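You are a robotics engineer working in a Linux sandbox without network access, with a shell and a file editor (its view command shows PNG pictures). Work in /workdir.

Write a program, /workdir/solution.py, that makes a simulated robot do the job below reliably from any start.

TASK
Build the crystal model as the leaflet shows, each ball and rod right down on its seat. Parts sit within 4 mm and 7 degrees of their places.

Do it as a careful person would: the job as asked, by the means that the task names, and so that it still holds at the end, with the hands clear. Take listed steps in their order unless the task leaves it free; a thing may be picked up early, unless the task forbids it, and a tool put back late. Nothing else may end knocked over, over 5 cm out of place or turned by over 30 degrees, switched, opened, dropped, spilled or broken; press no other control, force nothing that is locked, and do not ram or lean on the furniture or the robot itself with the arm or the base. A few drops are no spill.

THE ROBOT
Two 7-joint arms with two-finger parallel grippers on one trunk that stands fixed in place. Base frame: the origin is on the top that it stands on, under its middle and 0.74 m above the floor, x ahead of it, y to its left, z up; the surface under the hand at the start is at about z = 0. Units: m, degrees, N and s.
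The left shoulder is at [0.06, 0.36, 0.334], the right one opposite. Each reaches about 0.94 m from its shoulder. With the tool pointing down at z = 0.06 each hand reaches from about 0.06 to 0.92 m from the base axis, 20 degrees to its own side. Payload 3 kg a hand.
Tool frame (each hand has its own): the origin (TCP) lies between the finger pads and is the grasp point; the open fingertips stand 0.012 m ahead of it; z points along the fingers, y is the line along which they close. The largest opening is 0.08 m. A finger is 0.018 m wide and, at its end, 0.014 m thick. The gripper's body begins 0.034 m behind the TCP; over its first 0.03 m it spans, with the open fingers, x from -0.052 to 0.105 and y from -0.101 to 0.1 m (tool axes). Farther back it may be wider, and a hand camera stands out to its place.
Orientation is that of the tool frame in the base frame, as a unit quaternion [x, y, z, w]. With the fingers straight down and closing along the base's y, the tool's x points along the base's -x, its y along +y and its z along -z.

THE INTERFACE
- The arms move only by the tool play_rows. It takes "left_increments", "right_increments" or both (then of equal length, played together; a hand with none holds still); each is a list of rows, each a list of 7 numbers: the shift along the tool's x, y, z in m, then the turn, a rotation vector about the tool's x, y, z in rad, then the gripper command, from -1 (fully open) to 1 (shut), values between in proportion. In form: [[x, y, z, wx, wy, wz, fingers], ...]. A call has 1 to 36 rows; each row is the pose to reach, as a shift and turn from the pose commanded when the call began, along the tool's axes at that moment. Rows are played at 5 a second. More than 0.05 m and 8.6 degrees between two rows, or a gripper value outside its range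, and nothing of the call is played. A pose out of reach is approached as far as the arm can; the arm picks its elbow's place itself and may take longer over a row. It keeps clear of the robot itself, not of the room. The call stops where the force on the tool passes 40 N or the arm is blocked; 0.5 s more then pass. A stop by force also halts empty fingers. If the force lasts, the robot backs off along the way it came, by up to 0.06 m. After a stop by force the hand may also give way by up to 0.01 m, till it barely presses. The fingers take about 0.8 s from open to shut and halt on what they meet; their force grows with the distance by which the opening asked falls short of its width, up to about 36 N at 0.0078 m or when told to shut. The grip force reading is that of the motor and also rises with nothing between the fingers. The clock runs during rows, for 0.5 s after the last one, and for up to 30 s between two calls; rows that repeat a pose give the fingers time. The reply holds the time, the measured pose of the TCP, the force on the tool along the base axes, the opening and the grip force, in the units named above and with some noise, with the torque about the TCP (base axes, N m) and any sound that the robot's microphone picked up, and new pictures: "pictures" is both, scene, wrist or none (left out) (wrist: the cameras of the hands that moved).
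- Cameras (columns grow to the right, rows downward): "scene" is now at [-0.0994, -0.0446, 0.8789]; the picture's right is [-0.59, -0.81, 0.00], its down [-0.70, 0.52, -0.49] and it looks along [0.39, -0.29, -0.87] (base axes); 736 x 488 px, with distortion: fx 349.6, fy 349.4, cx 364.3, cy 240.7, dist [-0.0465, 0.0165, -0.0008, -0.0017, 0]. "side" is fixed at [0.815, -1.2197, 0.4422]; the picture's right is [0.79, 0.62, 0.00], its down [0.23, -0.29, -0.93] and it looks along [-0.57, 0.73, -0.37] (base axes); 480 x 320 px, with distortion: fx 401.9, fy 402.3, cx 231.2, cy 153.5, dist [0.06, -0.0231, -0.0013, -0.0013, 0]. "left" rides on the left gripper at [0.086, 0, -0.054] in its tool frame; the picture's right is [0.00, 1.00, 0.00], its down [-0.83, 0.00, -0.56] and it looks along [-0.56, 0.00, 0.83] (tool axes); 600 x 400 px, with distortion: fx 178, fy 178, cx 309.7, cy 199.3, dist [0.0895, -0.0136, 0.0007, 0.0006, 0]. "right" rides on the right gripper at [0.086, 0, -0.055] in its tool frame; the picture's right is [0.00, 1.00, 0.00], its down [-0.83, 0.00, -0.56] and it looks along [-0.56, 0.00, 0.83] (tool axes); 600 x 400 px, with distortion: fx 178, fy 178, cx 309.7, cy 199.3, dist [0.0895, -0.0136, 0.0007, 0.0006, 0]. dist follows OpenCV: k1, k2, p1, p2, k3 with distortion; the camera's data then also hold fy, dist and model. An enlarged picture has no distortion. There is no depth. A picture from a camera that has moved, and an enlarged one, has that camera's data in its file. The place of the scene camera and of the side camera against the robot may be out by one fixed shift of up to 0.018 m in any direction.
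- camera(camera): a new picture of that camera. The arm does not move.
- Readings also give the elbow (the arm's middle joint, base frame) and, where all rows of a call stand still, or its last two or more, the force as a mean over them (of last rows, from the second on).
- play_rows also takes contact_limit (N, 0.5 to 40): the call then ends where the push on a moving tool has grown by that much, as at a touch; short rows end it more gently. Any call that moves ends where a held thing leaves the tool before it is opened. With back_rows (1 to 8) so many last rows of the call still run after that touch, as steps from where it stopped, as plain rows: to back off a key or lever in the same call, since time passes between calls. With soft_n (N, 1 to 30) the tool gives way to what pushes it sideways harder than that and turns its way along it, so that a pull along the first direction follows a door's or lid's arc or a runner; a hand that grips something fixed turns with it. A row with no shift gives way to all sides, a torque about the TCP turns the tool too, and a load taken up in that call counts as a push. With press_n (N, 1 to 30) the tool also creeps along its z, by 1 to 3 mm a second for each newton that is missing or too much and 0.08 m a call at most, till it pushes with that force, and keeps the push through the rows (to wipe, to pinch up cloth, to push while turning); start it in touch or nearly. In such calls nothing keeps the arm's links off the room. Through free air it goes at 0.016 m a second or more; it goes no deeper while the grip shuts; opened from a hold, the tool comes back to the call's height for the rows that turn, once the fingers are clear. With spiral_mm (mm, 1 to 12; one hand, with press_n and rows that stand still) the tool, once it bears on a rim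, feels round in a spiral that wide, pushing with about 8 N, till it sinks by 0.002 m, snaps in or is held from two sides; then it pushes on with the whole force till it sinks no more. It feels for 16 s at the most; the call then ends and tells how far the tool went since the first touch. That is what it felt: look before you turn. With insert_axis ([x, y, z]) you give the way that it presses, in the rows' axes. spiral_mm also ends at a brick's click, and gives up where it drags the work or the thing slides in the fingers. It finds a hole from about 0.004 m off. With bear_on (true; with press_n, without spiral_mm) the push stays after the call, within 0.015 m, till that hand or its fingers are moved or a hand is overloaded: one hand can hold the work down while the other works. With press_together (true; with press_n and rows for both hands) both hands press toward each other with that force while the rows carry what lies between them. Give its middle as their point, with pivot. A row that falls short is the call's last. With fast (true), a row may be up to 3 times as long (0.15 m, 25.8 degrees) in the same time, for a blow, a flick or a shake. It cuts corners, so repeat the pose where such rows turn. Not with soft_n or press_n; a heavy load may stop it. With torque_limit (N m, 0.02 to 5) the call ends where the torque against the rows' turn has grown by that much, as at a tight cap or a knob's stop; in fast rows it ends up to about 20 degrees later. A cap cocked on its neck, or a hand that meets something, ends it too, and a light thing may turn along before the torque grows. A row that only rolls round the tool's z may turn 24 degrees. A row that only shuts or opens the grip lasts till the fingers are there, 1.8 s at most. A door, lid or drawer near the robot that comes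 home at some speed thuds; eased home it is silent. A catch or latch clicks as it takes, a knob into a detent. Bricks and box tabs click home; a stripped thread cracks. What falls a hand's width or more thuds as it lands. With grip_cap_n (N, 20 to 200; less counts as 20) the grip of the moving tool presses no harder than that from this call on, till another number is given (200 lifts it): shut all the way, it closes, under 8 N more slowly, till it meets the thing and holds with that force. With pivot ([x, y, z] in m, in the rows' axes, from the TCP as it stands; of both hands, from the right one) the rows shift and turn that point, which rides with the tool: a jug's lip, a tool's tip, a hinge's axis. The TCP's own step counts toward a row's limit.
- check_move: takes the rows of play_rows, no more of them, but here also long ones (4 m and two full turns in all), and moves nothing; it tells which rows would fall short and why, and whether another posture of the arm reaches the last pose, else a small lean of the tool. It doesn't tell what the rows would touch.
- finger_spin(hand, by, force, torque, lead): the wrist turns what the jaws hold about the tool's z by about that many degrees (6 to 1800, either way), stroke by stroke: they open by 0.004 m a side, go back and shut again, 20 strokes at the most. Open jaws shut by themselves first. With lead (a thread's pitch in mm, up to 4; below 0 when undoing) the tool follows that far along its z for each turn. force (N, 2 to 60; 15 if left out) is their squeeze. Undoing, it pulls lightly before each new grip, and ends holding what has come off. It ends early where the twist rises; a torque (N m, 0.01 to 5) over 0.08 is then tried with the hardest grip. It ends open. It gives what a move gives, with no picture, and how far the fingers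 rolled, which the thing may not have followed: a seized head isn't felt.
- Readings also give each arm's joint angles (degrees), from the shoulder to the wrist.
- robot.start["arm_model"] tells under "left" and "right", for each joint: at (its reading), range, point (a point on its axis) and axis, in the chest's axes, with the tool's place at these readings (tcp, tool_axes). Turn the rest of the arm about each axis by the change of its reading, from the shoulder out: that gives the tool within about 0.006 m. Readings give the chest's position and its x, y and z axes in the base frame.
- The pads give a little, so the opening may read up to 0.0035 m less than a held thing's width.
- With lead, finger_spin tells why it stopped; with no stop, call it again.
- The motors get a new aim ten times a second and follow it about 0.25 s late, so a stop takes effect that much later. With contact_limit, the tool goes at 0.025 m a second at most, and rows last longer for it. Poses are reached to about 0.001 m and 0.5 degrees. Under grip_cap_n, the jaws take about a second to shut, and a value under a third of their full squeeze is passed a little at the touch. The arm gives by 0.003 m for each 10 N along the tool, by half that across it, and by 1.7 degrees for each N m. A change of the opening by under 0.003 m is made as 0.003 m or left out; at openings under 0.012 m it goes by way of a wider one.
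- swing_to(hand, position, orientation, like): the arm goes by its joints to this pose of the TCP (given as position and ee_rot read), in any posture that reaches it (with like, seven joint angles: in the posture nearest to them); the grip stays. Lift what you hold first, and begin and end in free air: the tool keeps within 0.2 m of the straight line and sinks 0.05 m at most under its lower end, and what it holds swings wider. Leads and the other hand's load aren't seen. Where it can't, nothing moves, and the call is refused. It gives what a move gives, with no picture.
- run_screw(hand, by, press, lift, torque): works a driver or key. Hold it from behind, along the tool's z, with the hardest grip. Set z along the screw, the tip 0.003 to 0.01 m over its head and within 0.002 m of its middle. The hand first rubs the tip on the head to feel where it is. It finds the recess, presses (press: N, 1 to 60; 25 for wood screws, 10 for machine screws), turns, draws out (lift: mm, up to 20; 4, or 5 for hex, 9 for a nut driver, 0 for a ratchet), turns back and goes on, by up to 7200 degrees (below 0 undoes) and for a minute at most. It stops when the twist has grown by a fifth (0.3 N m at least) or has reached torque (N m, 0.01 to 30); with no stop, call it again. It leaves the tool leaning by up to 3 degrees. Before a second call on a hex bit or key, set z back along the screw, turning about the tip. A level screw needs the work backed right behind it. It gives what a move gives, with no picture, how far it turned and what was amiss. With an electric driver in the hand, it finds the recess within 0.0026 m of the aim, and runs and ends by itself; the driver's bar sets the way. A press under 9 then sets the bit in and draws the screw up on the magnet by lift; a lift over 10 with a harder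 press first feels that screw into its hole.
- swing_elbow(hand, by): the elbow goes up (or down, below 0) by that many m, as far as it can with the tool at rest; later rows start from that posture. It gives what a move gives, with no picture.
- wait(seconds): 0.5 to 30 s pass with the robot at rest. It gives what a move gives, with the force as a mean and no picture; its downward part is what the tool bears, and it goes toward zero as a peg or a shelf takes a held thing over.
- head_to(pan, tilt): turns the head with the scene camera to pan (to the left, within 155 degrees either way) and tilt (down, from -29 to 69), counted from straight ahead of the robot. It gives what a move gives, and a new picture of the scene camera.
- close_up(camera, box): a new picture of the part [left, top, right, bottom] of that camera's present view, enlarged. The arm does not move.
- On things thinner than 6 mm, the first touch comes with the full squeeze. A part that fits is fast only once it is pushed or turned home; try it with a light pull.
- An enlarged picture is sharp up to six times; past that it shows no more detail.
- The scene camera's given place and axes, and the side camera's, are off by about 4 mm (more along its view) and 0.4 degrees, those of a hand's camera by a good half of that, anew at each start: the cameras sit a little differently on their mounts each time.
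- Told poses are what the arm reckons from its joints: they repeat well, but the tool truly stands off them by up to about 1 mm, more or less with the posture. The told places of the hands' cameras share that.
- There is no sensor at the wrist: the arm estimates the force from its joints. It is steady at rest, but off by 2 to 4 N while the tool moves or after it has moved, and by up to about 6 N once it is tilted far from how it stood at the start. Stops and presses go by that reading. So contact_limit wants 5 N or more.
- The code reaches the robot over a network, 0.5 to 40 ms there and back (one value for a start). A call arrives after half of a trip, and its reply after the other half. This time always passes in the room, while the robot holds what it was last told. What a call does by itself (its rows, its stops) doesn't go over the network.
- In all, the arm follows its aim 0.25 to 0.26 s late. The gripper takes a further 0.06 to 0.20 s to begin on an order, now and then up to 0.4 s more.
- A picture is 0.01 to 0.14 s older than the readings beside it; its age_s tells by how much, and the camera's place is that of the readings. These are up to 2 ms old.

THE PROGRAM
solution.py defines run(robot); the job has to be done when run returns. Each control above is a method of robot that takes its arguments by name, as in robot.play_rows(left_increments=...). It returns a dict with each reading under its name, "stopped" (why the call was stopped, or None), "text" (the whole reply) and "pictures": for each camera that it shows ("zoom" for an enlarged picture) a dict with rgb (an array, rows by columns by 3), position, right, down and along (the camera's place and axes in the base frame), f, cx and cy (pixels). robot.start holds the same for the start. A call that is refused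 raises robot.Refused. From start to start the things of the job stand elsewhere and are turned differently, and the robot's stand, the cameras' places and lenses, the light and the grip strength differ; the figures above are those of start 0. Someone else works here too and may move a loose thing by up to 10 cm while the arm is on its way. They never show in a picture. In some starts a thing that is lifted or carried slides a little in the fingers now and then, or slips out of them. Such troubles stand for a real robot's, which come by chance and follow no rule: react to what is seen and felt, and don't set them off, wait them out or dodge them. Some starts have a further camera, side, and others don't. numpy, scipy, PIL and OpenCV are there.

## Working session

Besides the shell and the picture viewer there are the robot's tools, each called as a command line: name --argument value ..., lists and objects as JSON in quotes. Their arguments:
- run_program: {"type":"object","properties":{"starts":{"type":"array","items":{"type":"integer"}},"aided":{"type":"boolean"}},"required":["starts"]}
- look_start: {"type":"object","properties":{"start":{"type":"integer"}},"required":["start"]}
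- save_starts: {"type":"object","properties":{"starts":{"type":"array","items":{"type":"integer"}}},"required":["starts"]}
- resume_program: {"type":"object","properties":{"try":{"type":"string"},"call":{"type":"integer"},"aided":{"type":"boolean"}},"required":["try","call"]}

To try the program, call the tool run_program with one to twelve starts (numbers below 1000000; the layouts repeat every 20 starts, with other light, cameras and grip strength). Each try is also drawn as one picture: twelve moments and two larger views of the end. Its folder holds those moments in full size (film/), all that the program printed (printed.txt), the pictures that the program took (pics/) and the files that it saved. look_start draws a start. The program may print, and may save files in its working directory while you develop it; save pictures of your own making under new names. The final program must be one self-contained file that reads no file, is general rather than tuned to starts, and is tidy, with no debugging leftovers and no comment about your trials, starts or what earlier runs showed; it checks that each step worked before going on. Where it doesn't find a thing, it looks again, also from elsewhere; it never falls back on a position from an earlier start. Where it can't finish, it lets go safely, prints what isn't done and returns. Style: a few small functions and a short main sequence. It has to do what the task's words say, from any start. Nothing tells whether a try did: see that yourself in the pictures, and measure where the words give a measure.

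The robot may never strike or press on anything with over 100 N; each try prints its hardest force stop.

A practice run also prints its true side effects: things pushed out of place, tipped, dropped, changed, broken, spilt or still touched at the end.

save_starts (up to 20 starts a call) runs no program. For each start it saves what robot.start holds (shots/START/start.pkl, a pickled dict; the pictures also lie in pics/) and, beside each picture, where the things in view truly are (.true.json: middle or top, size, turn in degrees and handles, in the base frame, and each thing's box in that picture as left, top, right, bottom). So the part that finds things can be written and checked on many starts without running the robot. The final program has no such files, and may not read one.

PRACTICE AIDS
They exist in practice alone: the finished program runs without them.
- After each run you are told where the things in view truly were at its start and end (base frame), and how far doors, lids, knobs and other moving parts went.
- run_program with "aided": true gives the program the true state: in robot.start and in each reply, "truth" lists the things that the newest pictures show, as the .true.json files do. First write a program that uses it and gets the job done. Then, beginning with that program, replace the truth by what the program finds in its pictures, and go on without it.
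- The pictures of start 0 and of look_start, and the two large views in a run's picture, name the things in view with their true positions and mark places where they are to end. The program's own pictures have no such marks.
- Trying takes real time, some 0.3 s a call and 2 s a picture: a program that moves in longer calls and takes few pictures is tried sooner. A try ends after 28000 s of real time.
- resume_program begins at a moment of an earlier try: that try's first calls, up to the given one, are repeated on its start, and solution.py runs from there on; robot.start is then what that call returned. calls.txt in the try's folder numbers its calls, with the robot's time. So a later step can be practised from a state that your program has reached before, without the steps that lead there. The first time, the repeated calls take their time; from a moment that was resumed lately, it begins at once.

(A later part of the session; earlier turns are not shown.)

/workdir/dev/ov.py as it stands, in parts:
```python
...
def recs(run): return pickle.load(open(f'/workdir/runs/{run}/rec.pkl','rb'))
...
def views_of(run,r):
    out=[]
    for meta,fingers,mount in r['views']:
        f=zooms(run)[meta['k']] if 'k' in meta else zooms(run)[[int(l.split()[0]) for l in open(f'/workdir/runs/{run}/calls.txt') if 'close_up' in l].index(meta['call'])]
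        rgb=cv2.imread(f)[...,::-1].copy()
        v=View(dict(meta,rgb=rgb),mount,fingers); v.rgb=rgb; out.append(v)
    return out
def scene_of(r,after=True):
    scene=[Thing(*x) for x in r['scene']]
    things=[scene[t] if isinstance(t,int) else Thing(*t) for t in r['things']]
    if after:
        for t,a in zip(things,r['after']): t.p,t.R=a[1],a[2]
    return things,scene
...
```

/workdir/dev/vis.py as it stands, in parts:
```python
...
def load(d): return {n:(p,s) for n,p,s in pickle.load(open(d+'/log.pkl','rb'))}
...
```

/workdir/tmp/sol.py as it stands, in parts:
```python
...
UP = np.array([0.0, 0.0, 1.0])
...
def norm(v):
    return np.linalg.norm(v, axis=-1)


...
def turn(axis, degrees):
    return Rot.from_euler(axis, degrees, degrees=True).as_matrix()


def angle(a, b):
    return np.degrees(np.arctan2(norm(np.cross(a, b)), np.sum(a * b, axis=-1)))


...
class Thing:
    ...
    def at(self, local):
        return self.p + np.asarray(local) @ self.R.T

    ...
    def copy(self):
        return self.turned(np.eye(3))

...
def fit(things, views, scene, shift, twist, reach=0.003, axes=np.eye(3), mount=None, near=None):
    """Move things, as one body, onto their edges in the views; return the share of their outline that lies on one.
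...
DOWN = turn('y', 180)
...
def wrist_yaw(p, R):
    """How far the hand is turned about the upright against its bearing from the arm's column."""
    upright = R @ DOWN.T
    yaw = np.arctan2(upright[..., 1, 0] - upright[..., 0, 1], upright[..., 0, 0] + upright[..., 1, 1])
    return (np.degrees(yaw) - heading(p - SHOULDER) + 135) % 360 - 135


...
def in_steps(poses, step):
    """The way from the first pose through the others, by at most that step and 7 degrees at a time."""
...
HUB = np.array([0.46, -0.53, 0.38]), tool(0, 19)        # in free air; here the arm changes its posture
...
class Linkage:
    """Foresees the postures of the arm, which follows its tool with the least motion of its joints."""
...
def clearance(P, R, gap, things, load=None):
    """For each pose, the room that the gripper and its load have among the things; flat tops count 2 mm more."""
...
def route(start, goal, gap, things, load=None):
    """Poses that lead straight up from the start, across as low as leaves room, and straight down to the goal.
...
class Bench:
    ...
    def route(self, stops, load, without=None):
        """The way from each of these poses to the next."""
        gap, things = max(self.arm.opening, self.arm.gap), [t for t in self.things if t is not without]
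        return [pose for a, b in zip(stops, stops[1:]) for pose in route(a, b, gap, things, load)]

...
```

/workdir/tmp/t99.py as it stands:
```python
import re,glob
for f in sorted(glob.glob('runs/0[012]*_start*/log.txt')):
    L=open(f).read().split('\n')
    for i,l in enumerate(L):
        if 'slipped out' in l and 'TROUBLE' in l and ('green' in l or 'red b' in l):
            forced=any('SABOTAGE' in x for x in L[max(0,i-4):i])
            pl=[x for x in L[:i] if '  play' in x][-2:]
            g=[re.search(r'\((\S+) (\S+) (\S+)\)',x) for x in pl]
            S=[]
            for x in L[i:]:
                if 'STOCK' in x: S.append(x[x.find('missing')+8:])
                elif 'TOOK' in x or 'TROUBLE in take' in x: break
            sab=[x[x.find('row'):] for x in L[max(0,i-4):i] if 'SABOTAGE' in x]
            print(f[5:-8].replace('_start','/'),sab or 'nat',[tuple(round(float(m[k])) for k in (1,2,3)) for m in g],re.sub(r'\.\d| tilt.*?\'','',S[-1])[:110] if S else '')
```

View /workdir/runs/028_start81/film.png

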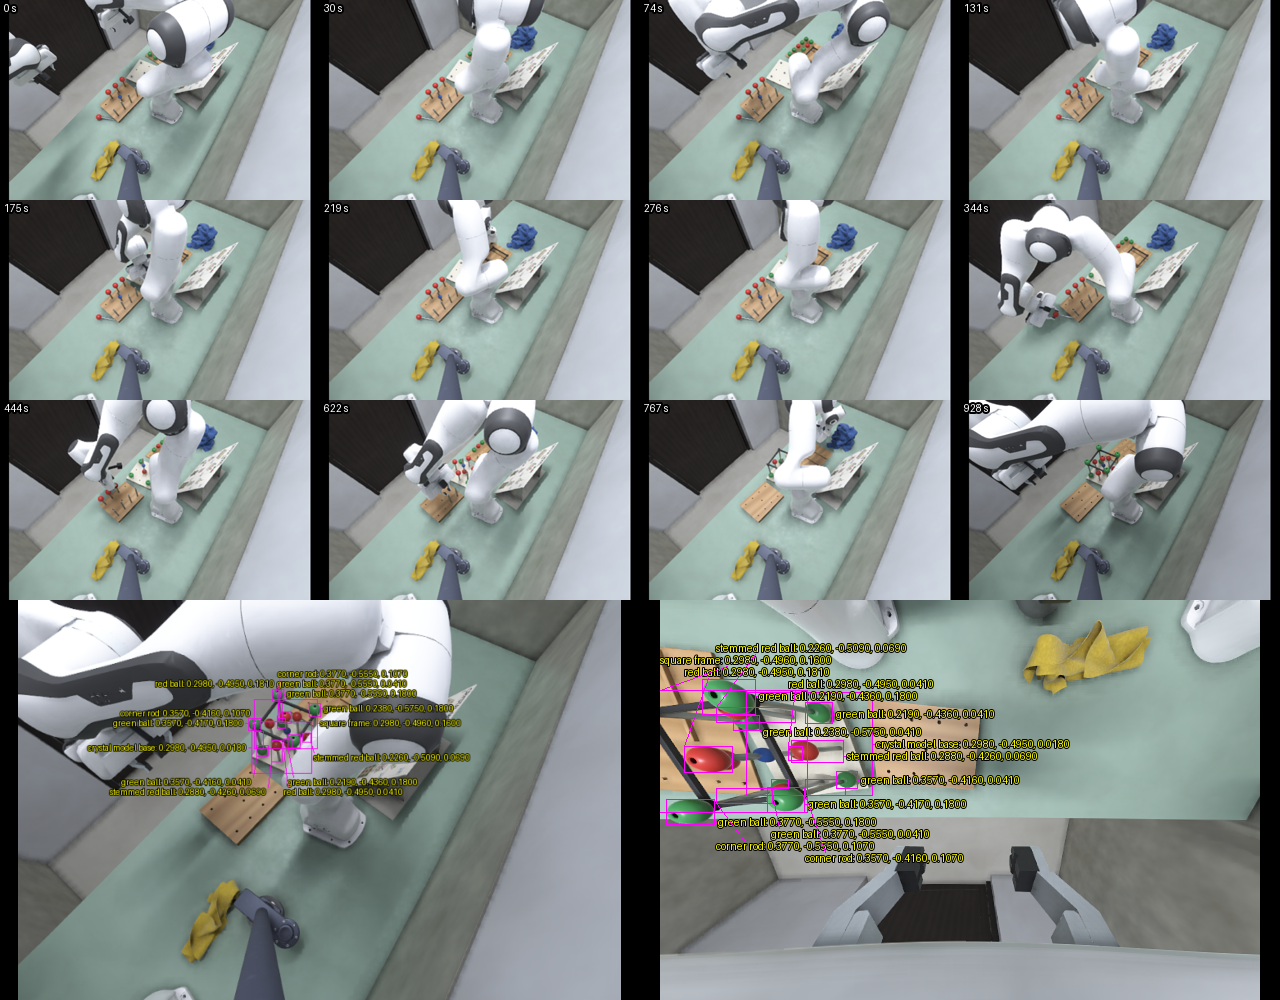

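```bash
cd /workdir; cat tmp/kin.py | head -40; grep -n "^\[ 59[0-4]\|^\[ 58[5-9]" runs/028_start70/log.txt | cut -c1-330; python3 tmp/t99.py 2>&1 | tail -50 | cut -c1-200
```

```text
# kinematic stand-in for rescues
import sys; sys.argv,_a=sys.argv[:1],sys.argv; sys.path.insert(0,'/workdir/tmp')
from t21 import *
from pv import *
sys.argv=_a
def spot_part(b,part): b.arm.robot.w=min(part.shape.width,b.arm.opening-.008)-.0012
sol.spot_part=spot_part
LOG=[]
_take=sol.take
class Done(Exception): pass
def take(b):
    if b.goal_(b): raise Done
    b.arm.robot.w=.009; built=len(b.built); _take(b); l=b.arm.load
    LOG.append(f"{'SNATCH' if not b.targets else 'UNSEAT' if len(b.built)<built else 'take'} {l.kind[:4]}@{(b.arm.pose[0]*1e3).round()[:2]}")
sol.take=take
_grip=sol.Arm.grip
_sd=sol.set_down
def set_down(b):
    l=b.arm.load
    try: _sd(b)
    except Trouble as e:
        if not b.arm.load:
            t=l.moved(*b.arm.pose); b.arm.robot.w=None; tray=b.plates['tray']
            if t.kind in BORED:
                if t.axis[2]<0: t.R=t.R@turn('x',180)
                if t.axis[2]>.87: t.R=np.eye(3)
                t.p[2]=.008+(.0165 if t.axis[2]>.99 else t.shape.radius)
            else:
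                h=unit(t.axis*[1,1,0]); tilt={'stemmed ball':82,'centre rod':82,'corner rod':90}[t.kind]
                t.R=turn('z',heading(h))@turn('y',tilt); t.p[2]=.008+max(t.shape.radius,.005)
            b.loose.append(t); LOG.append(f'laid {(tray.local(t.p)*1e3).round()} t{angle(t.axis,UP):.0f} h{heading(t.axis):.0f}')
        raise
sol.set_down=set_down
def rescue(b,k,goal):
    r=Fake(k); b.arm=Arm(r); b.failures=0; make_room(b.arm); b.arm.move(b.route([b.arm.pose,HUB],None)); LOG.clear(); t0=time.time()
    b.goal_=goal
    for a in range(6):
        try: build(b); break
        except Done: break
        except Trouble as e:
551:[ 585  672.5]   play 25  (446.2 -933.7 81.8) err (1.9 -0.1 0.2) F [1.4, 0.1, -0.9] gap 0.0499 q [-81  48  29  91 -30  48 -30] elb [ 0.15 -0.63  0.49]  
552:[ 586  672.5] #261 spot_part green ball share 0.99 d (1.5 0.6 0.3) rot [-0.  0. -0.] tilt 0.0 
553:[ 587  673.7]   play 3  (445.2 -933.5 57.7) err (-0.6 -0.5 0.8) F [1.3, -0.2, -1.2] gap 0.0499 q [-80  51  28  91 -30  46 -29] elb [ 0.15 -0.64  0.48]  
554:[ 588  675.6]   play 7 10 (445.7 -932.7 31.6) err (-0.1 0.3 -0.3) F [2.3, 0.2, 1.5] gap 0.0499 q [-78  53  26  89 -31  45 -28] elb [ 0.16 -0.64  0.46]  
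555:[ 589  676.8]   play 2  (445.5 -932.8 31.4) err (-0.2 -0.1 -0.2) F [1.8, 2.1, 0.2] gap 0.0363 q [-79  54  27  89 -31  45 -29] elb [ 0.16 -0.64  0.46]  
556:[ 590  678.5]   play 6  (445.9 -932.6 81.8) err (0.4 0.2 0.4) tip (0.4 0.2 0.4) F [1.8, -0.2, -2.0] gap 0.0363 q [-80  48  28  91 -28  48 -30] elb [ 0.15 -0.63  0.49]  
557:[ 590  678.5] TOOK green ball cpu 3.0 posture [  0.69 -56.02   0.08  45.7    0.01   0.     0.  ] load (-0.3 0.0 7.5) tilt -0 roll 0 
558:[ 591  678.5] #262 spot_load green ball share 0.89 d (0.2 0.4 -1.3) rot [-0.   1.2  0. ] tilt 1.2 
559:[ 591  678.5] #263 spot_load green ball share 0.89 d (0.2 0.4 -1.3) rot [-0.   1.2 -0. ] tilt 1.2 
560:[ 593  682.4]   play 22  (427.4 -711.0 191.8) err (34.5 -90.3 -45.7) tip (34.5 -90.4 -45.7) F [2.2, 0.2, -0.9] gap 0.0 q [-101   10   57  135  -12   41  -59] elb [ 0.11 -0.47  0.64] stopped in row 15 (right hand): the held thing left the tool; the comm ['heard: thud']
561:[ 593  682.4] TROUBLE in carry : the green ball slipped out of the fingers
562:[ 594  683.5]   play 2  (427.3 -711.1 191.7) err (-0.1 -0.1 -0.1) F [1.3, 0.5, -0.6] gap 0.024 q [-101   10   57  135  -12   41  -59] elb [ 0.11 -0.47  0.64]  ['heard: thud']
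014/6 nat [(370, -878, 33), (369, -878, 73)] 
016/6 nat [(370, -878, 82), (411, -798, 101)] {} built 3 ['green ball (375 -784 27)]
017/11 nat [(463, -885, 81), (463, -886, 158)] {} built 18 []
017/11 nat [(463, -936, 82), (463, -936, 176)] {'green ball': 3} built 17 []
018/0 nat [(310, -717, 33), (310, -716, 82)] 
020/38 nat [(431, -704, 33), (430, -704, 78)] 
022/43 nat [(442, -662, 34), (441, -662, 78)] 
022/50 nat [(448, -825, 82), (431, -757, 232)] {} built 17 []
022/50 nat [(448, -931, 82), (432, -730, 178)] {} built 19 []
022/50 nat [(434, -750, 82), (435, -750, 212)] {} built 19 []
023/109 ['row 9 of 31'] [(383, -876, 82), (236, -431, 97)] {} built 0 []
023/112 ['row 5 of 20'] [(375, -722, 81), (436, -398, 98)] {} built 3 ['green ball (260 -627 19), 'stemmed ball (367 -128 42)]
023/112 ['row 2 of 30'] [(429, -722, 82), (329, -563, 238)] {} built 16 ['green ball (258 -627 16)]
023/113 nat [(355, -779, 82), (360, -760, 127)] {} built 0 ['green ball (376 -777 26)]
023/115 ['row 5 of 22'] [(366, -713, 81), (358, -416, 100)] {} built 3 ['green ball (422 -678 26)]
023/116 nat [(389, -657, 82), (242, -444, 100)] {} built 0 ['green ball (275 -373 21), 'stemmed ball (378 -21 17)]
023/118 ['row 2 of 22'] [(435, -813, 83), (332, -467, 101)] {} built 0 []
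023/118 nat [(437, -866, 28), (437, -865, 79)] 
025/121 ['row 7 of 36'] [(305, -884, 83), (224, -438, 97)] {} built 0 ['green ball (341 -805 27), 'stemmed ball (331 -54 17)]
025/123 ['row 4 of 24'] [(360, -628, 79), (209, -417, 98)] {} built 0 ['green ball (362 -611 19)]
025/125 ['row 1 of 8'] [(375, -560, 96), (376, -561, 69)] {} built 4 []
025/127 ['row 11 of 21'] [(442, -877, 83), (318, -528, 98)] {} built 2 ['red ball (405 -650 17)]
025/129 ['row 2 of 14'] [(382, -766, 80), (237, -571, 97)] {} built 1 ['green ball (349 -734 24)]
025/131 ['row 11 of 22'] [(406, -880, 81), (310, -568, 98)] {} built 1 []
028/68 nat [(425, -932, 83), (434, -701, 83)] {} built 4 []
028/68 nat [(492, -775, 33), (492, -775, 83)] 
028/68 nat [(485, -883, 32), (485, -882, 82)] 
028/70 nat [(446, -933, 82), (427, -711, 192)] {'green ball': 1} built 19 []
028/72 nat [(430, -780, 33), (430, -780, 83)] 
028/74 nat [(372, -700, 81), (252, -491, 127)] {} built 0 []
```

```bash
cd /workdir; cat tmp/t21.py; cat tmp/t99.py; cat dev/mk.sh; cat tmp/ed.py
```

```text
# the whole job on a kinematic stand-in, with perfect sight
import os,sys; sys.path.insert(0,'tmp')
from t11 import *
import sol
class Fake:
    class Refused(Exception): pass
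    def __init__(s,k):
        s.start=pickle.load(open(f'shots/{k}/start.pkl','rb')); s.L=Linkage(s.start); s.q=np.radians([s.start['right_joint angles']]); s.st=dict(s.start); s.t=0; s.minx=1; s.sw=0; s.lsw=0; s.tl=0; s.H=[]; s.miss=0
        s.p=np.array(s.st['right_position']); s.R=Rot.from_quat(s.st['right_ee_rot']).as_matrix(); s.w=None
    def rep(s,stopped=None):
        s.st=dict(s.st,right_position=s.p,right_ee_rot=Rot.from_matrix(s.R).as_quat(),text='',stopped=stopped); s.st['right_joint angles']=np.degrees(s.q[0]); return s.st
    def play_rows(s,right_increments=None,contact_limit=None,**k):
        if right_increments is None: return s.rep()
        poses=[(s.p+s.R@r[:3],s.R@Rot.from_rotvec(r[3:6]).as_matrix()) for r in right_increments]
        for P in in_steps([(s.p,s.R)]+poses,0.008):
            s.q,w=s.L.step(s.q,*P); s.miss=max(s.miss,w[0]/1e3)
        s.p,s.R=poses[-1]; s.t+=.5+.2*len(poses); s.tl+=bool(s.w)*(.5+.2*len(poses)); f=right_increments[-1][6]; s.st['right_finger_gap']=max((1-f)*.04,s.w or 0); return s.rep()
    def check_move(s,**k): return {'text':'every row is in reach'}
    def swing_to(s,like,**k): s.q=np.radians([like]); s.p,s.R=HUB; s.sw+=1; s.lsw+=bool(s.w); s.t+=3; return s.rep()
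def spot_part(b,part): b.arm.robot.w=part.shape.width-.0015
sol.spot_part=spot_part; sol.spot_load=sol.spot_seat=lambda *a:None; sol.close_ups=lambda *a:[]; sol.fit=lambda *a,**k:1
def press(b,seat,pose): b.arm.move([pose],.004); b.arm.robot.H.append(f'{seat.kind[0]}{angle(pose[1][:,2],-UP):.0f}/{np.degrees(b.arm.robot.q[0,3]):.0f}'); b.arm.robot.w=None; return 0
sol.press_home=press
for k in map(int,sys.argv[1:]):
    b=bench_of(k); r=Fake(k); b.arm=Arm(r); b.filled=set(); b.failures=0; make_room(b.arm); r.miss=0; t0=time.time(); line=[]
    for spread in (1,2,3):
        b.arm.picture=lambda *a:0; line.append(str(len(overview(b,spread,0))//2))
    b.arm.look=lambda *a:0; line.append(str(len(look_round(b,b.plates['base'],.01)))); r.t=0
    for a in range(1 if os.environ.get("D") else 4):
        try: build(b); break
        except Trouble as e: line.append(f'[{len(b.built)}] {e}'); b.failures+=1; back_off(b.arm)
    print(k,f'cpu {time.time()-t0:.0f} t {r.t:.0f} held {r.tl:.0f} swings {r.sw} loaded {r.lsw} miss {r.miss*1e3:.1f} built {len(b.built)}',' '.join(line),*(r.H if os.environ.get('H') else ()),flush=True)
import re,glob
for f in sorted(glob.glob('runs/0[012]*_start*/log.txt')):
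    L=open(f).read().split('\n')
    for i,l in enumerate(L):
        if 'slipped out' in l and 'TROUBLE' in l and ('green' in l or 'red b' in l):
            forced=any('SABOTAGE' in x for x in L[max(0,i-4):i])
            pl=[x for x in L[:i] if '  play' in x][-2:]
            g=[re.search(r'\((\S+) (\S+) (\S+)\)',x) for x in pl]
            S=[]
            for x in L[i:]:
                if 'STOCK' in x: S.append(x[x.find('missing')+8:])
                elif 'TOOK' in x or 'TROUBLE in take' in x: break
            sab=[x[x.find('row'):] for x in L[max(0,i-4):i] if 'SABOTAGE' in x]
            print(f[5:-8].replace('_start','/'),sab or 'nat',[tuple(round(float(m[k])) for k in (1,2,3)) for m in g],re.sub(r'\.\d| tilt.*?\'','',S[-1])[:110] if S else '')
#!/bin/bash
cd /workdir; cat src/*.py > solution.py; [ "$1" = clean ] || python3 -c "print(open('dev/wrap.py').read().replace('@SAB@',open('dev/sab.json').read()))" >> solution.py; python3 -m py_compile solution.py && wc -l solution.py
def sub(p,a,b):
    p='/workdir/src/'+p; s=open(p).read(); assert s.count(a)==1,(p,a,s.count(a)); open(p,'w').write(s.replace(a,b))
def cut(p,a,z,b):
    p='/workdir/src/'+p; s=open(p).read(); i=s.index(a); j=s.index(z,i) if z else len(s); open(p,'w').write(s[:i]+b+s[j:])
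```

```bash
cd /workdir; cat tmp/t11.py | head -40; cat > tmp/t100.py <<'E'
import sys,re,glob,pickle; sys.path.insert(0,'/workdir/tmp')
from t11 import *
L=Linkage(pickle.load(open('shots/1/start.pkl','rb')))
def fk(L,q):
    q=np.radians(np.atleast_2d(q))
    turns = [Rot.from_rotvec(np.outer(a, axis)).as_matrix() for a, axis in zip((q - L.zero).T, L.axes)]
    frames = np.array(list(itertools.accumulate(turns, np.matmul)))
    links, axes = (np.einsum('jnab,jb->jna', frames, v) for v in (np.diff(L.points, axis=0), L.axes))
    return L.points[0]+np.concatenate([0*links[:1],np.cumsum(links,axis=0)]),axes
if __name__=='__main__':
    np.set_printoptions(suppress=True,precision=3)
    for q in ([-49,28,11,132,-72,50,-27],[-50,18,12,135,-65,52,-34],[-50,22,12,134,-68,52,-32],[0,0,0,90,0,90,0]):
        P,A=fk(L,q); print(q); print(np.c_[P[:7,0],A[:,0]]); print(P[7,0])
E
python3 tmp/t100.py
```

```text
import sys; sys.path.insert(0,'dev')
from vis import *
SC={**pickle.load(open('tmp/sc0.pkl','rb')),**pickle.load(open('tmp/sc1.pkl','rb'))}
def bench_of(k):
    T=[Thing(*x) for x in SC[k]]; b=Bench(None)
    b.plates={t.kind:t for t in T if t.shape.box is not None}; b.loose=[t for t in T if t.shape.box is None]; return b
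if __name__=='__main__':
  for k in map(int,sys.argv[1:]):
    b=bench_of(k)
    for step in LEAFLET[:4]:
        for n,seat in enumerate(sorted(step,key=lambda s:radius(b.goal(s).p))):
            g=b.goal(seat); part=min([t for t in b.loose if t.kind==seat.kind],key=lambda t:norm(t.p-g.p)); b.loose.remove(part)
            if n<2 and radius(g.p)<0.25:
                line=f'{k} {seat.kind} r={radius(g.p):.3f}'
                for rolls in ((0,),(-20,-10,0,10,20)):
                    C=[(yaw,tilt,roll) for yaw in range(-180,180,5) for tilt in range(-64,72,4) for roll in rolls]
                    dep=0.003 if seat.kind!='green ball' else 0.008
                    P=[(g.at([0,0,g.shape.hold])-dep*R[:,2],R) for R in (tool(y,t)@turn('x',r) for y,t,r in C)]
                    w=np.array([radius(p-WRIST*R[:,2]) for p,R in P]); yr=np.array([posture(*p)[2] for p in P])
                    for wl in (0.262,0.25):
                        I=np.where((w>wl)&(yr>-98)&(yr<178))[0]
                        room=np.concatenate([np.min([clearance([(P[i][0]+l*UP,P[i][1]) for i in J],OPENING[seat.kind],b.things) for l in (0,.02,.05)],axis=0) for J in np.array_split(I,len(I)//300+1)])
                        i=I[room.argmax()]; line+=f' | {room.max()*1e3:.0f}mm n={np.sum(room>.004)} y{yr[i]:.0f} t{C[i][1]} r{C[i][2]} w{w[i]:.3f}'
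                print(line,flush=True)
            b.built[seat]=g
[-49, 28, 11, 132, -72, 50, -27]
[[ 0.06  -0.36   0.334  0.     0.     1.   ]
 [ 0.06  -0.36   0.334  0.755  0.656  0.   ]
 [ 0.157 -0.472  0.613  0.308 -0.354  0.883]
 [ 0.216 -0.516  0.575  0.63   0.771  0.09 ]
 [ 0.399 -0.626  0.245  0.324 -0.156 -0.933]
 [ 0.399 -0.626  0.245 -0.476  0.825 -0.303]
 [ 0.422 -0.662  0.113 -0.418 -0.516 -0.747]]
[ 0.38  -0.713  0.039]
[-50, 18, 12, 135, -65, 52, -34]
[[ 0.06  -0.36   0.334  0.     0.     1.   ]
 [ 0.06  -0.36   0.334  0.766  0.643  0.   ]
 [ 0.123 -0.435  0.635  0.199 -0.237  0.951]
 [ 0.185 -0.483  0.61   0.622  0.78   0.064]
 [ 0.393 -0.623  0.307  0.395 -0.242 -0.886]
 [ 0.393 -0.623  0.307 -0.35   0.852 -0.389]
 [ 0.421 -0.67   0.18  -0.426 -0.514 -0.744]]
[ 0.378 -0.721  0.105]
[-50, 22, 12, 134, -68, 52, -32]
[[ 0.06  -0.36   0.334  0.     0.     1.   ]
 [ 0.06  -0.36   0.334  0.766  0.643  0.   ]
 [ 0.136 -0.451  0.627  0.241 -0.287  0.927]
 [ 0.197 -0.497  0.597  0.625  0.776  0.078]
 [ 0.395 -0.625  0.282  0.367 -0.204 -0.908]
 [ 0.395 -0.625  0.282 -0.404  0.844 -0.353]
 [ 0.419 -0.667  0.153 -0.435 -0.517 -0.737]]
[ 0.376 -0.719  0.079]
[0, 0, 0, 90, 0, 90, 0]
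[[ 0.06  -0.36   0.334  0.     0.     1.   ]
 [ 0.06  -0.36   0.334 -0.     1.     0.   ]
 [ 0.06  -0.36   0.65  -0.     0.     1.   ]
 [ 0.143 -0.36   0.65  -0.     1.     0.   ]
 [ 0.527 -0.36   0.733  1.     0.     0.   ]
 [ 0.527 -0.36   0.733 -0.     1.     0.   ]
 [ 0.615 -0.36   0.626  0.     0.    -1.   ]]
[ 0.615 -0.36   0.526]
```

```bash
cd /workdir; cat dev/vis.py | head -40; cat dev/ov.py; grep -n "PUT\|TOOK\|put stemmed" runs/028_start81/log.txt | cut -c1-170 | sed -n '12,42p'
```

```text
import sys,pickle,glob,time,numpy as np,cv2,json
np.set_printoptions(precision=4,suppress=True,linewidth=170)
src=''.join(open(f).read() for f in sorted(glob.glob('/workdir/src/*.py')))
import os
if open('/workdir/tmp/sol.py').read()!=src: open(f'/workdir/tmp/sol.{os.getpid()}','w').write(src); os.rename(f'/workdir/tmp/sol.{os.getpid()}','/workdir/tmp/sol.py')
sys.path.insert(0,'/workdir/tmp')
from sol import *
def load(d): return {n:(p,s) for n,p,s in pickle.load(open(d+'/log.pkl','rb'))}
def mkview(p,s,mount=np.zeros(6)):
    R=Rot.from_quat(s['right_ee_rot']).as_matrix(); P=np.array(s['right_position'])
    v=View(p,mount,[P+block(*b)@R.T for b in hand_boxes(s['right_finger_gap'])[:5]]); v.rgb=p['rgb']; return v
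def draw(v,things,scene=None,sc=2,gain=1,color=(255,0,255),im=None):
    if im is None: im=cv2.resize(np.clip((v.root**2)[...,::-1]*gain,0,255).astype('u1'),None,fx=sc,fy=sc,interpolation=cv2.INTER_CUBIC)
    seen=v.cover(things if scene is None else scene)
    for t in things:
        for q in v.project(outline(v,t,seen)[:,:3])[0]: cv2.circle(im,tuple(np.round(((q+.5)*sc-.5)*16).astype(int)),12,color,-1,cv2.LINE_AA,4)
    return im
def mont(ims,cols,out='/workdir/tmp/a.png',w=None):
    H,W=ims[0].shape[:2]
    if w: H=int(H*w/W); W=w
    ims=[cv2.resize(i,(W,H),interpolation=cv2.INTER_AREA) for i in ims]
    while len(ims)%cols: ims.append(ims[0]*0)
    cv2.imwrite(out,np.vstack([np.hstack(ims[r:r+cols]) for r in range(0,len(ims),cols)]))
def truth(k,name=None):
    T=pickle.load(open(f'/workdir/sv/{k}/log.pkl','rb'))[0][2]['truth']
    return [t for t in T if name is None or name in t['name']]
# usage: ov.py RUN COLS WIDTH idx... [-g gain] : overlay of fits (after) on their views
import sys; sys.path.insert(0,'/workdir/dev')
from vis import *
def recs(run): return pickle.load(open(f'/workdir/runs/{run}/rec.pkl','rb'))
import os
def zooms(run): return sorted(glob.glob(f'/workdir/runs/{run}/pics/*_zoom.png'),key=lambda f:int(os.path.basename(f).split('_')[0]))
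def views_of(run,r):
    out=[]
    for meta,fingers,mount in r['views']:
        f=zooms(run)[meta['k']] if 'k' in meta else zooms(run)[[int(l.split()[0]) for l in open(f'/workdir/runs/{run}/calls.txt') if 'close_up' in l].index(meta['call'])]
        rgb=cv2.imread(f)[...,::-1].copy()
        v=View(dict(meta,rgb=rgb),mount,fingers); v.rgb=rgb; out.append(v)
    return out
def scene_of(r,after=True):
    scene=[Thing(*x) for x in r['scene']]
    things=[scene[t] if isinstance(t,int) else Thing(*t) for t in r['things']]
    if after:
        for t,a in zip(things,r['after']): t.p,t.R=a[1],a[2]
    return things,scene
if __name__=='__main__':
    a=sys.argv[1:]; gain=1; raw='-r' in a
    if raw: a.remove('-r')
    if '-g' in a: i=a.index('-g'); gain=float(a[i+1]); del a[i:i+2]
    run,cols,w=a[0],int(a[1]),int(a[2]); R=recs(run); ims=[]
    for s in a[3:]:
        i,_,sel=s.partition(':'); r=R[int(i)]; things,scene=scene_of(r); V=views_of(run,r)
        if sel: V=[V[int(k)] for k in sel.split(',')]
        for v in V:
            im=draw(v,[] if raw else (things or [t for t in scene if t.kind!='leaflet']),scene,gain=gain)
            cv2.putText(im,f"#{i} {r['who']}",(8,30),0,1,(0,255,255),2); ims.append(im)
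    mont(ims,cols,w=w)
194:[ 233  329.1] PUT centre rod 6 cpu 1.5 posture [  0.27 -29.77   0.22  39.65  -0.     0.32   0.  ]
201:[ 242  343.9] TOOK stemmed ball cpu 3.0 posture [  0.41  47.71   0.07 -32.34  -0.08   0.84   0.  ] load (-0.3 0.0 7.9) tilt -30 roll 9 TOSPARE
221:[ 263  359.9] #92 put stemmed ball share 0.99 d (-0.3 0.7 -0.0) rot [0.3 0.3 0. ] tilt 0.4 
239:[ 297  412.8] TOOK stemmed ball cpu 2.3 posture [  0.28   6.43   0.17 103.98   0.    -0.73   0.  ] load (-0.0 0.0 3.2) tilt -42 roll -0 
259:[ 318  428.1] #107 put stemmed ball share 0.77 d (-2.0 0.1 -2.4) rot [-0.3 -1.   0. ] tilt 1.1 
260:[ 318  428.1] PUT stemmed ball 7 cpu 0.9 posture [  0.22 -41.86   0.18 111.97   0.01  -0.75  -0.  ]
269:[ 329  450.5] TOOK stemmed ball cpu 2.8 posture [ 0.3  18.36  0.17 39.77  0.18  0.31 -0.  ] load (-0.1 -0.0 3.2) tilt 18 roll 10 
289:[ 350  464.4] #121 put stemmed ball share 0.82 d (0.6 -0.1 -0.5) rot [-0.2  0.2 -0.1] tilt 0.3 
290:[ 350  464.4] PUT stemmed ball 8 cpu 1.1 posture [  0.24 -16.32   0.17  54.51   0.18   0.31   0.  ]
297:[ 359  476.2] TOOK stemmed ball cpu 2.0 posture [ 0.33 28.03  0.17 31.68 -0.    0.11  0.  ] load (-0.0 0.0 2.7) tilt 6 roll -0 
317:[ 380  491.0] #135 put stemmed ball share 0.98 d (0.5 -0.7 -1.0) rot [-0.1 -0.  -0. ] tilt 0.1 
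318:[ 380  491.0] PUT stemmed ball 9 cpu 1.1 posture [  0.32 -39.61   0.17  10.03  -0.     0.1    0.  ]
325:[ 389  506.4] TOOK stemmed ball cpu 2.0 posture [ 0.36 36.24  0.17 53.6   0.   -0.   -0.  ] load (0.3 0.0 3.1) tilt -0 roll -0 
345:[ 410  521.6] #149 put stemmed ball share 0.92 d (0.4 0.5 -0.9) rot [-0.2  0.1  0. ] tilt 0.2 
346:[ 410  521.6] PUT stemmed ball 10 cpu 1.2 posture [  0.33 -22.4    0.17  62.54   0.    -0.02  -0.  ]
356:[ 422  546.6] TOOK corner rod cpu 3.2 posture [  0.28  51.74   0.17 127.89  -0.    -0.74   0.  ] load (26.1 0.0 32.4) tilt -42 roll -1 
379:[ 443  563.9] PUT corner rod 11 cpu 1.2 posture [  0.18 -26.     0.21 146.13  -0.01  -0.72   0.  ]
389:[ 455  592.1] TOOK corner rod cpu 6.3 posture [  0.24  43.75   0.17 146.27   0.    -0.63   0.  ] load (22.8 0.0 34.5) tilt -36 roll 0 
411:[ 477  611.8] PUT corner rod 12 cpu 1.2 posture [  0.28 -50.83   0.21 120.79  -0.01  -0.63  -0.  ]
418:[ 486  628.1] TOOK corner rod cpu 4.0 posture [  0.2   31.79   0.17 148.21  -0.    -0.63   0.  ] load (22.7 0.0 34.8) tilt -36 roll -0 
440:[ 507  644.0] PUT corner rod 13 cpu 1.4 posture [  0.3  -11.02   0.21  90.94  -0.01  -0.64   0.  ]
447:[ 516  659.7] TOOK corner rod cpu 4.8 posture [  0.17  14.58   0.17 155.     0.01  -0.84   0.  ] load (29.4 0.0 29.7) tilt -48 roll 0 
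468:[ 537  677.5] PUT corner rod 14 cpu 1.3 posture [  0.37 -31.87   0.21 101.47  -0.    -0.83  -0.  ]
476:[ 549  693.1] TOOK frame cpu 1.0 posture [  0.46 -63.11   0.08 -30.29  -0.    -0.    -0.  ] load (0.7 -70.0 4.8) tilt 0 roll -0 
495:[ 580  710.5] PUT frame 15 cpu 2.4 posture [  0.33 -22.37   0.23 -59.6   -0.01   0.     0.  ]
517:[ 619  773.4] TOOK green ball cpu 2.7 posture [  0.58 -65.05   0.08 -75.09  -0.     0.74   0.  ] load (0.2 0.0 7.7) tilt 42 roll -0 
536:[ 635  790.1] PUT green ball 16 cpu 1.2 posture [  0.18 -26.3    0.25 -13.84   0.     0.74   0.  ]
543:[ 643  804.7] TOOK red ball cpu 3.2 posture [  0.52 -53.4    0.08  -6.59  -0.     0.21  -0.  ] load (0.1 0.0 8.5) tilt 12 roll -0 
562:[ 659  819.8] PUT red ball 17 cpu 1.3 posture [  0.27 -29.63   0.25  39.78   0.     0.2    0.  ]
571:[ 669  836.6] TOOK green ball cpu 2.7 posture [  0.48 -48.98   0.08  38.82  -0.     0.22  -0.  ] load (0.2 0.0 7.4) tilt 12 roll -0 
590:[ 685  850.5] PUT green ball 18 cpu 1.2 posture [  0.28 -50.29   0.25  19.98  -0.01   0.21  -0.  ]
```

```bash
cd /workdir; sed -n '240,260p' runs/028_start81/log.txt | cut -c1-230; cat > tmp/t101.py <<'E'
import sys; sys.path.insert(0,'/workdir/dev')
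from ov import *
run='028_start81'; R=recs(run)
for i,r in enumerate(R):
    if i>107 and (r['who']=='stock' or r['who']=='spot_seat' and len(r['views'])>1):
        things,scene=scene_of(r); V=views_of(run,r)
        part=min((t for t in scene if t.kind=='stemmed ball'),key=lambda t:norm(t.p-[.228,-.506,.111]))
        ball=Thing('red',part.p); others=[t for t in scene if t is not part]
        s=fit([ball],V,others+[ball],(0.005,0.005,0.0003),0,0.008)
        print(i,r['who'],r['n'],f'{s:.2f}',((ball.p-part.p)*1e3).round(1))
E
python3 tmp/t101.py
```

```text
[ 299  412.8] #95 spot_load stemmed ball share 0.95 d (-0.6 0.4 0.5) rot [ 0.7  1.  -0.6] tilt 1.3 
[ 299  412.8] #96 spot_load stemmed ball share 0.95 d (-0.6 0.4 0.5) rot [ 0.7  1.  -0.6] tilt 1.3 
[ 301  418.7]   play 25  (226.6 -508.7 165.8) err (-0.5 0.3 0.3) tip (-0.4 0.4 0.3) F [-0.9, 1.4, -4.5] gap 0.034 q [ -56  -20   -8  169   29   66 -153] elb [ 0.03 -0.34  0.66]  
[ 303  418.7] #97 spot_load stemmed ball share 0.85 d (2.1 -0.4 0.8) rot [-0.2  0.4  0.2] tilt 0.4 
[ 303  418.7] #98 spot_load stemmed ball share 0.87 d (1.5 -0.2 1.0) rot [-0.1  1.   0.1] tilt 0.9 
[ 305  418.7] #99 spot_seat base share 0.68 d (-0.3 -0.8 0.1) rot [ 0.   0.  -0.1] tilt 0.0 
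[ 305  418.7] #100 spot_seat* base share 1.00 d (-0.2 -0.7 0.0) rot [0. 0. 0.] tilt 0.0 
[ 306  421.3]   play 8 14 (227.2 -509.5 139.5) err (0.7 0.5 0.2) tip (0.0 0.5 0.2) F [-0.9, 2.2, -3.0] gap 0.034 q [ -55  -13   -9  168   32   62 -157] elb [ 0.06 -0.37  0.66]  
[ 308  421.3] #101 spot_load stemmed ball share 0.81 d (0.9 -0.2 -0.2) rot [-0. -1.  0.] tilt 1.0 
[ 308  421.3] #102 spot_load stemmed ball share 0.89 d (0.8 -0.2 -0.2) rot [ 0.  -0.9  0. ] tilt 0.9 
[ 310  421.3] #103 spot_seat base share 0.64 d (0.5 0.9 -0.0) rot [ 0.  0. -0.] tilt 0.0 
[ 310  421.3] #104 spot_seat* base share 0.92 d (-0.3 -0.9 0.0) rot [0. 0. 0.] tilt 0.0 
[ 311  423.0]   play 4 14 (227.2 -509.9 131.0) err (0.4 -0.6 0.3) tip (0.7 -1.3 0.3) F [-1.2, 2.3, -3.9] gap 0.034 q [ -54  -12   -9  169   33   60 -159] elb [ 0.06 -0.38  0.66]  
[ 312  425.1]   play 10 12 (227.2 -510.2 116.8) err (0.4 -0.9 11.1) tip (0.1 -0.6 11.1) F [-1.9, 2.0, -2.9] gap 0.034 q [ -53   -8   -9  168   35   58 -161] elb [ 0.07 -0.4   0.66] stopped in row 8 (right hand): the force on the t
[ 314  425.1] #105 spot_load stemmed ball share 0.90 d (1.7 -0.2 -0.8) rot [-0.  -0.9  0. ] tilt 1.0 
[ 314  425.1] #106 spot_load stemmed ball share 0.77 d (0.9 -0.2 -0.5) rot [-0.1 -1.1  0.1] tilt 1.2 
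[ 314  425.1]   short 2.7
[ 315  426.4]   play 2  (226.3 -509.5 117.0) err (-0.9 0.7 0.2) F [-1.5, 1.1, -3.5] gap 0.0479 q [ -53   -8   -9  168   35   58 -161] elb [ 0.07 -0.4   0.66]  
[ 316  428.1]   play 6  (226.3 -509.0 176.6) err (0.0 0.5 -0.4) F [-2.2, 2.1, -2.9] gap 0.0479 q [ -55  -22  -10  169   28   68 -152] elb [ 0.02 -0.33  0.66]  
[ 318  428.1] #107 put stemmed ball share 0.77 d (-2.0 0.1 -2.4) rot [-0.3 -1.   0. ] tilt 1.1 
[ 318  428.1] PUT stemmed ball 7 cpu 0.9 posture [  0.22 -41.86   0.18 111.97   0.01  -0.75  -0.  ]
113 spot_seat 337 0.55 [-4.4 -7.  -0. ]
117 spot_seat 342 0.66 [-4.9 -7.6 -0. ]
127 spot_seat 367 0.52 [-5.5 -6.8 -0. ]
131 spot_seat 372 0.71 [-5.4 -6.7 -0. ]
141 spot_seat 397 0.19 [1.1 7.6 0. ]
145 spot_seat 402 0.10 [2.3 6.4 0. ]
155 spot_seat 430 0.23 [ 4.3 -0.5 -0. ]
156 spot_seat 430 0.19 [ 4.3 -0.5 -0. ]
160 spot_seat 435 0.81 [-2.9 -7.1 -0.1]
161 spot_seat 435 0.26 [ 5.7 -4.1 -0. ]
171 spot_seat 464 0.79 [-4.8 -7.  -0.1]
175 spot_seat 469 0.82 [-4.9 -6.9 -0.2]
185 spot_seat 494 0.00 [0. 0. 0.]
186 spot_seat 494 0.00 [0. 0. 0.]
190 spot_seat 499 0.00 [0. 0. 0.]
200 spot_seat 524 0.04 [0.9 2.2 0. ]
204 spot_seat 529 0.08 [-1.6 -1.3 -0. ]
214 spot_seat 561 0.75 [-4.7 -6.6 -0.1]
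217 spot_seat 568 0.71 [-4.5 -6.7 -0. ]
222 stock 611 0.52 [-5.8 -6.9  0. ]
228 spot_seat 625 0.00 [-11.1   0.2  -0. ]
231 spot_seat 629 0.00 [-7.4 -1.3  0. ]
240 spot_seat 649 0.51 [-3.7 -6.9 -0. ]
243 spot_seat 653 0.56 [-4.  -6.7 -0. ]
252 spot_seat 675 0.62 [-5.1 -6.  -0. ]
255 spot_seat 679 0.60 [-5.2 -6.1 -0. ]
264 spot_seat 699 0.83 [-5.4 -6.7 -0. ]
267 spot_seat 703 0.23 [ 1.8 -6.9  0. ]
276 spot_seat 723 0.95 [-5.3 -6.4  0. ]
279 spot_seat 727 0.00 [0. 0. 0.]
283 stock 753 0.59 [-4.9 -6.6  0. ]
```

```bash
cd /workdir; sed -n '260,280p' runs/028_start81/log.txt | cut -c1-230; python3 dev/ov.py 028_start81 3 520 105 107 113:0 117:0
```

```text
[ 318  428.1] PUT stemmed ball 7 cpu 0.9 posture [  0.22 -41.86   0.18 111.97   0.01  -0.75  -0.  ]
[ 319  436.8]   play 27  (460.3 -530.9 380.1) err (0.3 -0.9 0.1) F [-0.5, 0.3, -0.4] gap 0.0479 q [-73 -16  49 121   3  87 -28] elb [ 0.11 -0.31  0.65]  
[ 320  440.2]   swing_to 0  (459.9 -529.9 379.9)  F [-1.2, -0.7, 0.0] gap 0.0479 q [ 22 -13 -39 120 -13  89 -12] elb [ 0.07 -0.41  0.66]  
[ 323  444.2]   play 17  (342.7 -265.3 169.9) err (-0.9 -0.4 0.6) F [-1.0, -0.5, 1.1] gap 0.0479 q [ 43 -16 -24 160 -12  56 -29] elb [ 0.07 -0.4   0.66]  
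[ 325  444.2] #108 spot_part stemmed ball share 0.98 d (0.5 -0.6 -0.3) rot [ 0.   0.1 -0.1] tilt 0.1 
[ 326  445.5]   play 3  (344.1 -265.0 144.2) err (0.1 0.6 0.3) F [-0.6, -0.2, 0.4] gap 0.0479 q [ 44 -11 -25 160 -11  51 -30] elb [ 0.09 -0.38  0.66]  
[ 327  447.4]   play 7 10 (343.9 -265.6 119.1) err (-0.1 -0.0 0.2) F [-0.7, -0.3, 0.4] gap 0.0479 q [ 44  -6 -25 160  -9  46 -31] elb [ 0.11 -0.36  0.66]  
[ 328  448.8]   play 2  (343.9 -265.6 119.1) err (0.0 0.0 0.0) F [0.1, -1.1, -0.3] gap 0.034 q [ 44  -6 -25 160  -8  46 -32] elb [ 0.11 -0.36  0.66]  
[ 329  450.5]   play 6  (343.5 -265.9 169.1) err (-0.4 -0.3 0.0) tip (-0.4 -0.3 -0.0) F [-0.1, -0.4, -1.0] gap 0.034 q [ 42 -16 -24 159 -11  56 -30] elb [ 0.07 -0.39  0.66]  
[ 329  450.5] TOOK stemmed ball cpu 2.8 posture [ 0.3  18.36  0.17 39.77  0.18  0.31 -0.  ] load (-0.1 -0.0 3.2) tilt 18 roll 10 
[ 331  450.5] #109 spot_load stemmed ball share 0.94 d (-0.3 0.4 0.2) rot [0.5 0.2 0.1] tilt 0.4 
[ 331  450.5] #110 spot_load stemmed ball share 0.94 d (-0.3 0.4 0.2) rot [0.5 0.2 0.1] tilt 0.4 
[ 333  454.8]   play 17  (287.9 -428.7 165.9) err (-0.0 0.2 -0.7) tip (0.7 0.3 -0.7) F [-2.6, -0.1, 0.2] gap 0.034 q [ 19 -32 -37 170 -29  60 -29] elb [-0.03 -0.44  0.64]  
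[ 335  454.8] #111 spot_load stemmed ball share 0.92 d (-0.2 -0.4 -0.0) rot [-0.   0.2 -0.1] tilt 0.3 
[ 335  454.8] #112 spot_load stemmed ball share 0.93 d (-0.2 -0.4 -0.0) rot [-0.   0.2 -0.1] tilt 0.3 
[ 337  454.8] #113 spot_seat base share 0.75 d (0.3 1.6 0.6) rot [0. 0. 0.] tilt 0.0 
[ 337  454.8] #114 spot_seat* base share 1.00 d (-0.1 0.1 0.0) rot [0. 0. 0.] tilt 0.0 
[ 338  457.4]   play 8 14 (287.8 -426.7 140.0) err (0.1 0.3 0.7) tip (0.6 0.3 0.7) F [-0.2, -1.5, -0.9] gap 0.034 q [ 20 -26 -39 171 -29  54 -29] elb [ 0.   -0.44  0.65]  
[ 340  457.4] #115 spot_load stemmed ball share 0.90 d (0.3 -0.0 0.4) rot [ 0.   0.1 -0.1] tilt 0.2 
[ 340  457.4] #116 spot_load stemmed ball share 0.90 d (0.3 -0.0 0.4) rot [ 0.   0.1 -0.1] tilt 0.2 
[ 342  457.4] #117 spot_seat base share 0.76 d (-0.2 -0.4 0.0) rot [ 0.   0.  -0.1] tilt 0.0 
```

View /workdir/tmp/a.png

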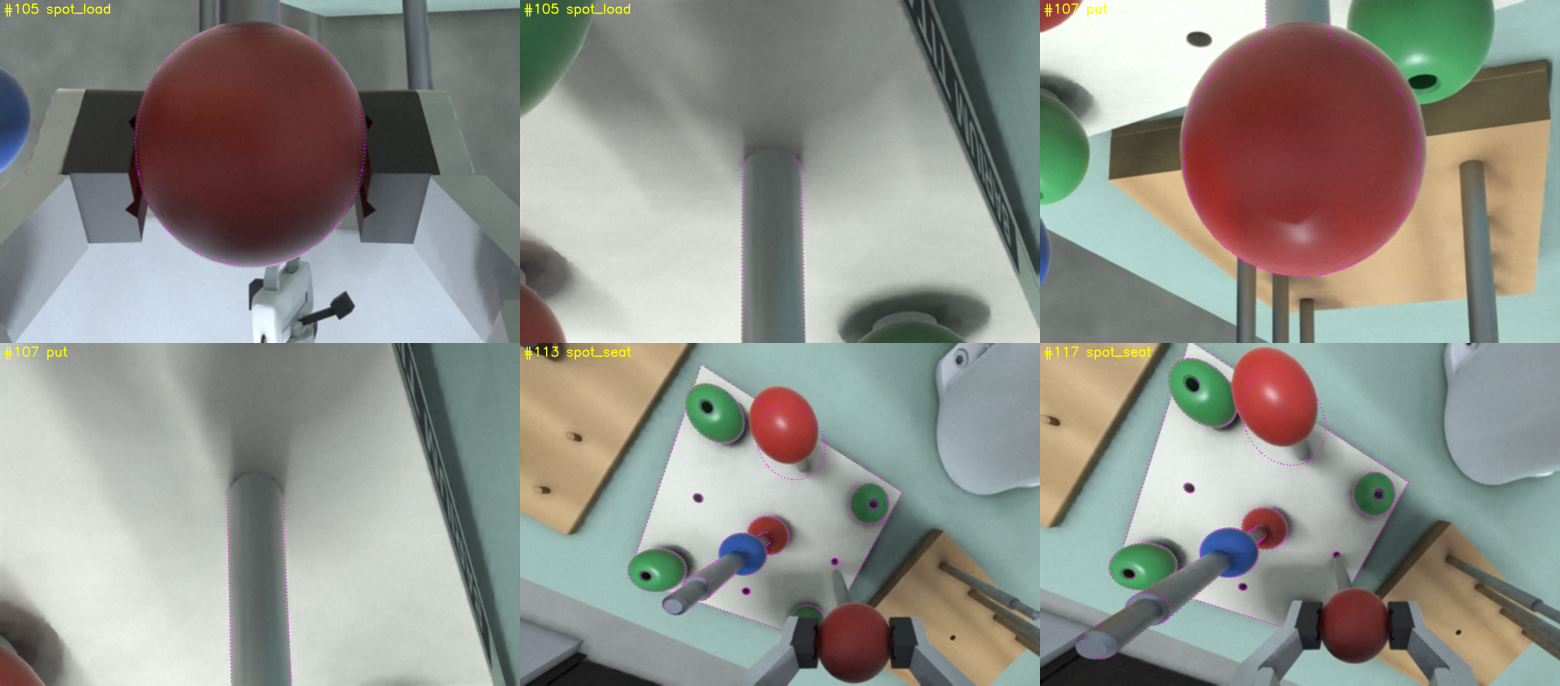

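```bash
cd /workdir; cat > tmp/t102.py <<'E'
import sys; sys.path.insert(0,'/workdir/dev')
from ov import *
run='028_start81'; R=recs(run); r=R[107]
things,scene=scene_of(r); V=views_of(run,r); part=things[0]; others=[t for t in scene if t is not part]
print('fit',part.p*1e3,'goal', scene_of(r,False)[0][0].p*1e3, 'cam',V[0].p*1e3)
ball=Thing('red',part.p); s=fit([ball],V[:1],others+[ball],0.01,0,0.004); print(s,ball.p*1e3)
for sh,tw in ((0.003,5),):
    p=part.copy(); s=fit([p],V,others+[p],sh,tw,0.004); print(s,p.p*1e3,angle(p.axis,UP),p.at([0,0,-.089])*1e3)
# hand pose
m=r['views'][0][0]; print(m.keys())
rr=np.array([.01,-.75,0]); b=-41.86; yaw=111.97
Rm=turn('z',b+yaw)@Rot.from_rotvec(rr).as_matrix()@DOWN; p=np.array([.2263,-.509,.1766])
way=route((p,Rm),HUB,.048,scene)
for P,Q in in_steps([(p,Rm)]+way,.045)[:16]:
    print((P*1e3).round(), round(float(wrist_yaw(P,Q))), (clearance(P[None],Q[None],.048,[part])*1e3).round(1), ((P+Q@[.11,0,-.047])*1e3).round())
E
python3 tmp/t102.py; sed -n '316,323p' runs/028_start81/calls.txt | cut -c1-200
```

```text
fit [ 225.2737 -507.4308  108.9967] goal [ 227.3069 -507.5423  111.3475] cam [ 189.7108 -606.8873  160.6534]
0.9966442953020133 [ 223.3059 -512.066   110.515 ]
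0.9842823529411765 [ 223.4861 -511.6275  110.3019] 4.173568772782006 [ 227.4322 -506.4911   21.5379]
dict_keys(['position', 'right', 'down', 'along', 'f', 'cx', 'cy', 'age_s', 'call'])
[ 226. -509.  192.] 112 [40.] [ 188. -615.  151.]
[ 226. -509.  192.] 112 [40.] [ 188. -615.  151.]
[ 246. -521.  193.] 108 [40.] [ 201. -627.  158.]
[ 266. -534.  195.] 104 [40.] [ 215. -638.  166.]
[ 283. -542.  204.] 100 [40.] [ 226. -644.  181.]
[ 300. -551.  214.] 96 [40.] [ 237. -650.  196.]
[ 312. -553.  223.] 92 [40.] [ 242. -650.  211.]
[ 323. -556.  232.] 88 [40.] [ 248. -649.  226.]
[ 332. -556.  241.] 84 [40.] [ 252. -645.  241.]
[ 341. -557.  251.] 80 [40.] [ 256. -641.  256.]
[ 347. -555.  260.] 76 [40.] [ 258. -634.  271.]
[ 354. -553.  269.] 72 [40.] [ 261. -626.  286.]
[ 357. -549.  278.] 67 [40.] [ 261. -616.  301.]
[ 360. -545.  288.] 63 [40.] [ 262. -606.  316.]
[ 365. -541.  297.] 59 [40.] [ 265. -597.  331.]
[ 370. -538.  306.] 55 [40.] [ 269. -587.  346.]
316 428.1 s play_rows
317 428.1 s close_up
318 428.2 s close_up
319 436.8 s play_rows
320 440.2 s swing_to
321 440.3 s check_move
322 440.3 s check_move
323 444.2 s play_rows
```

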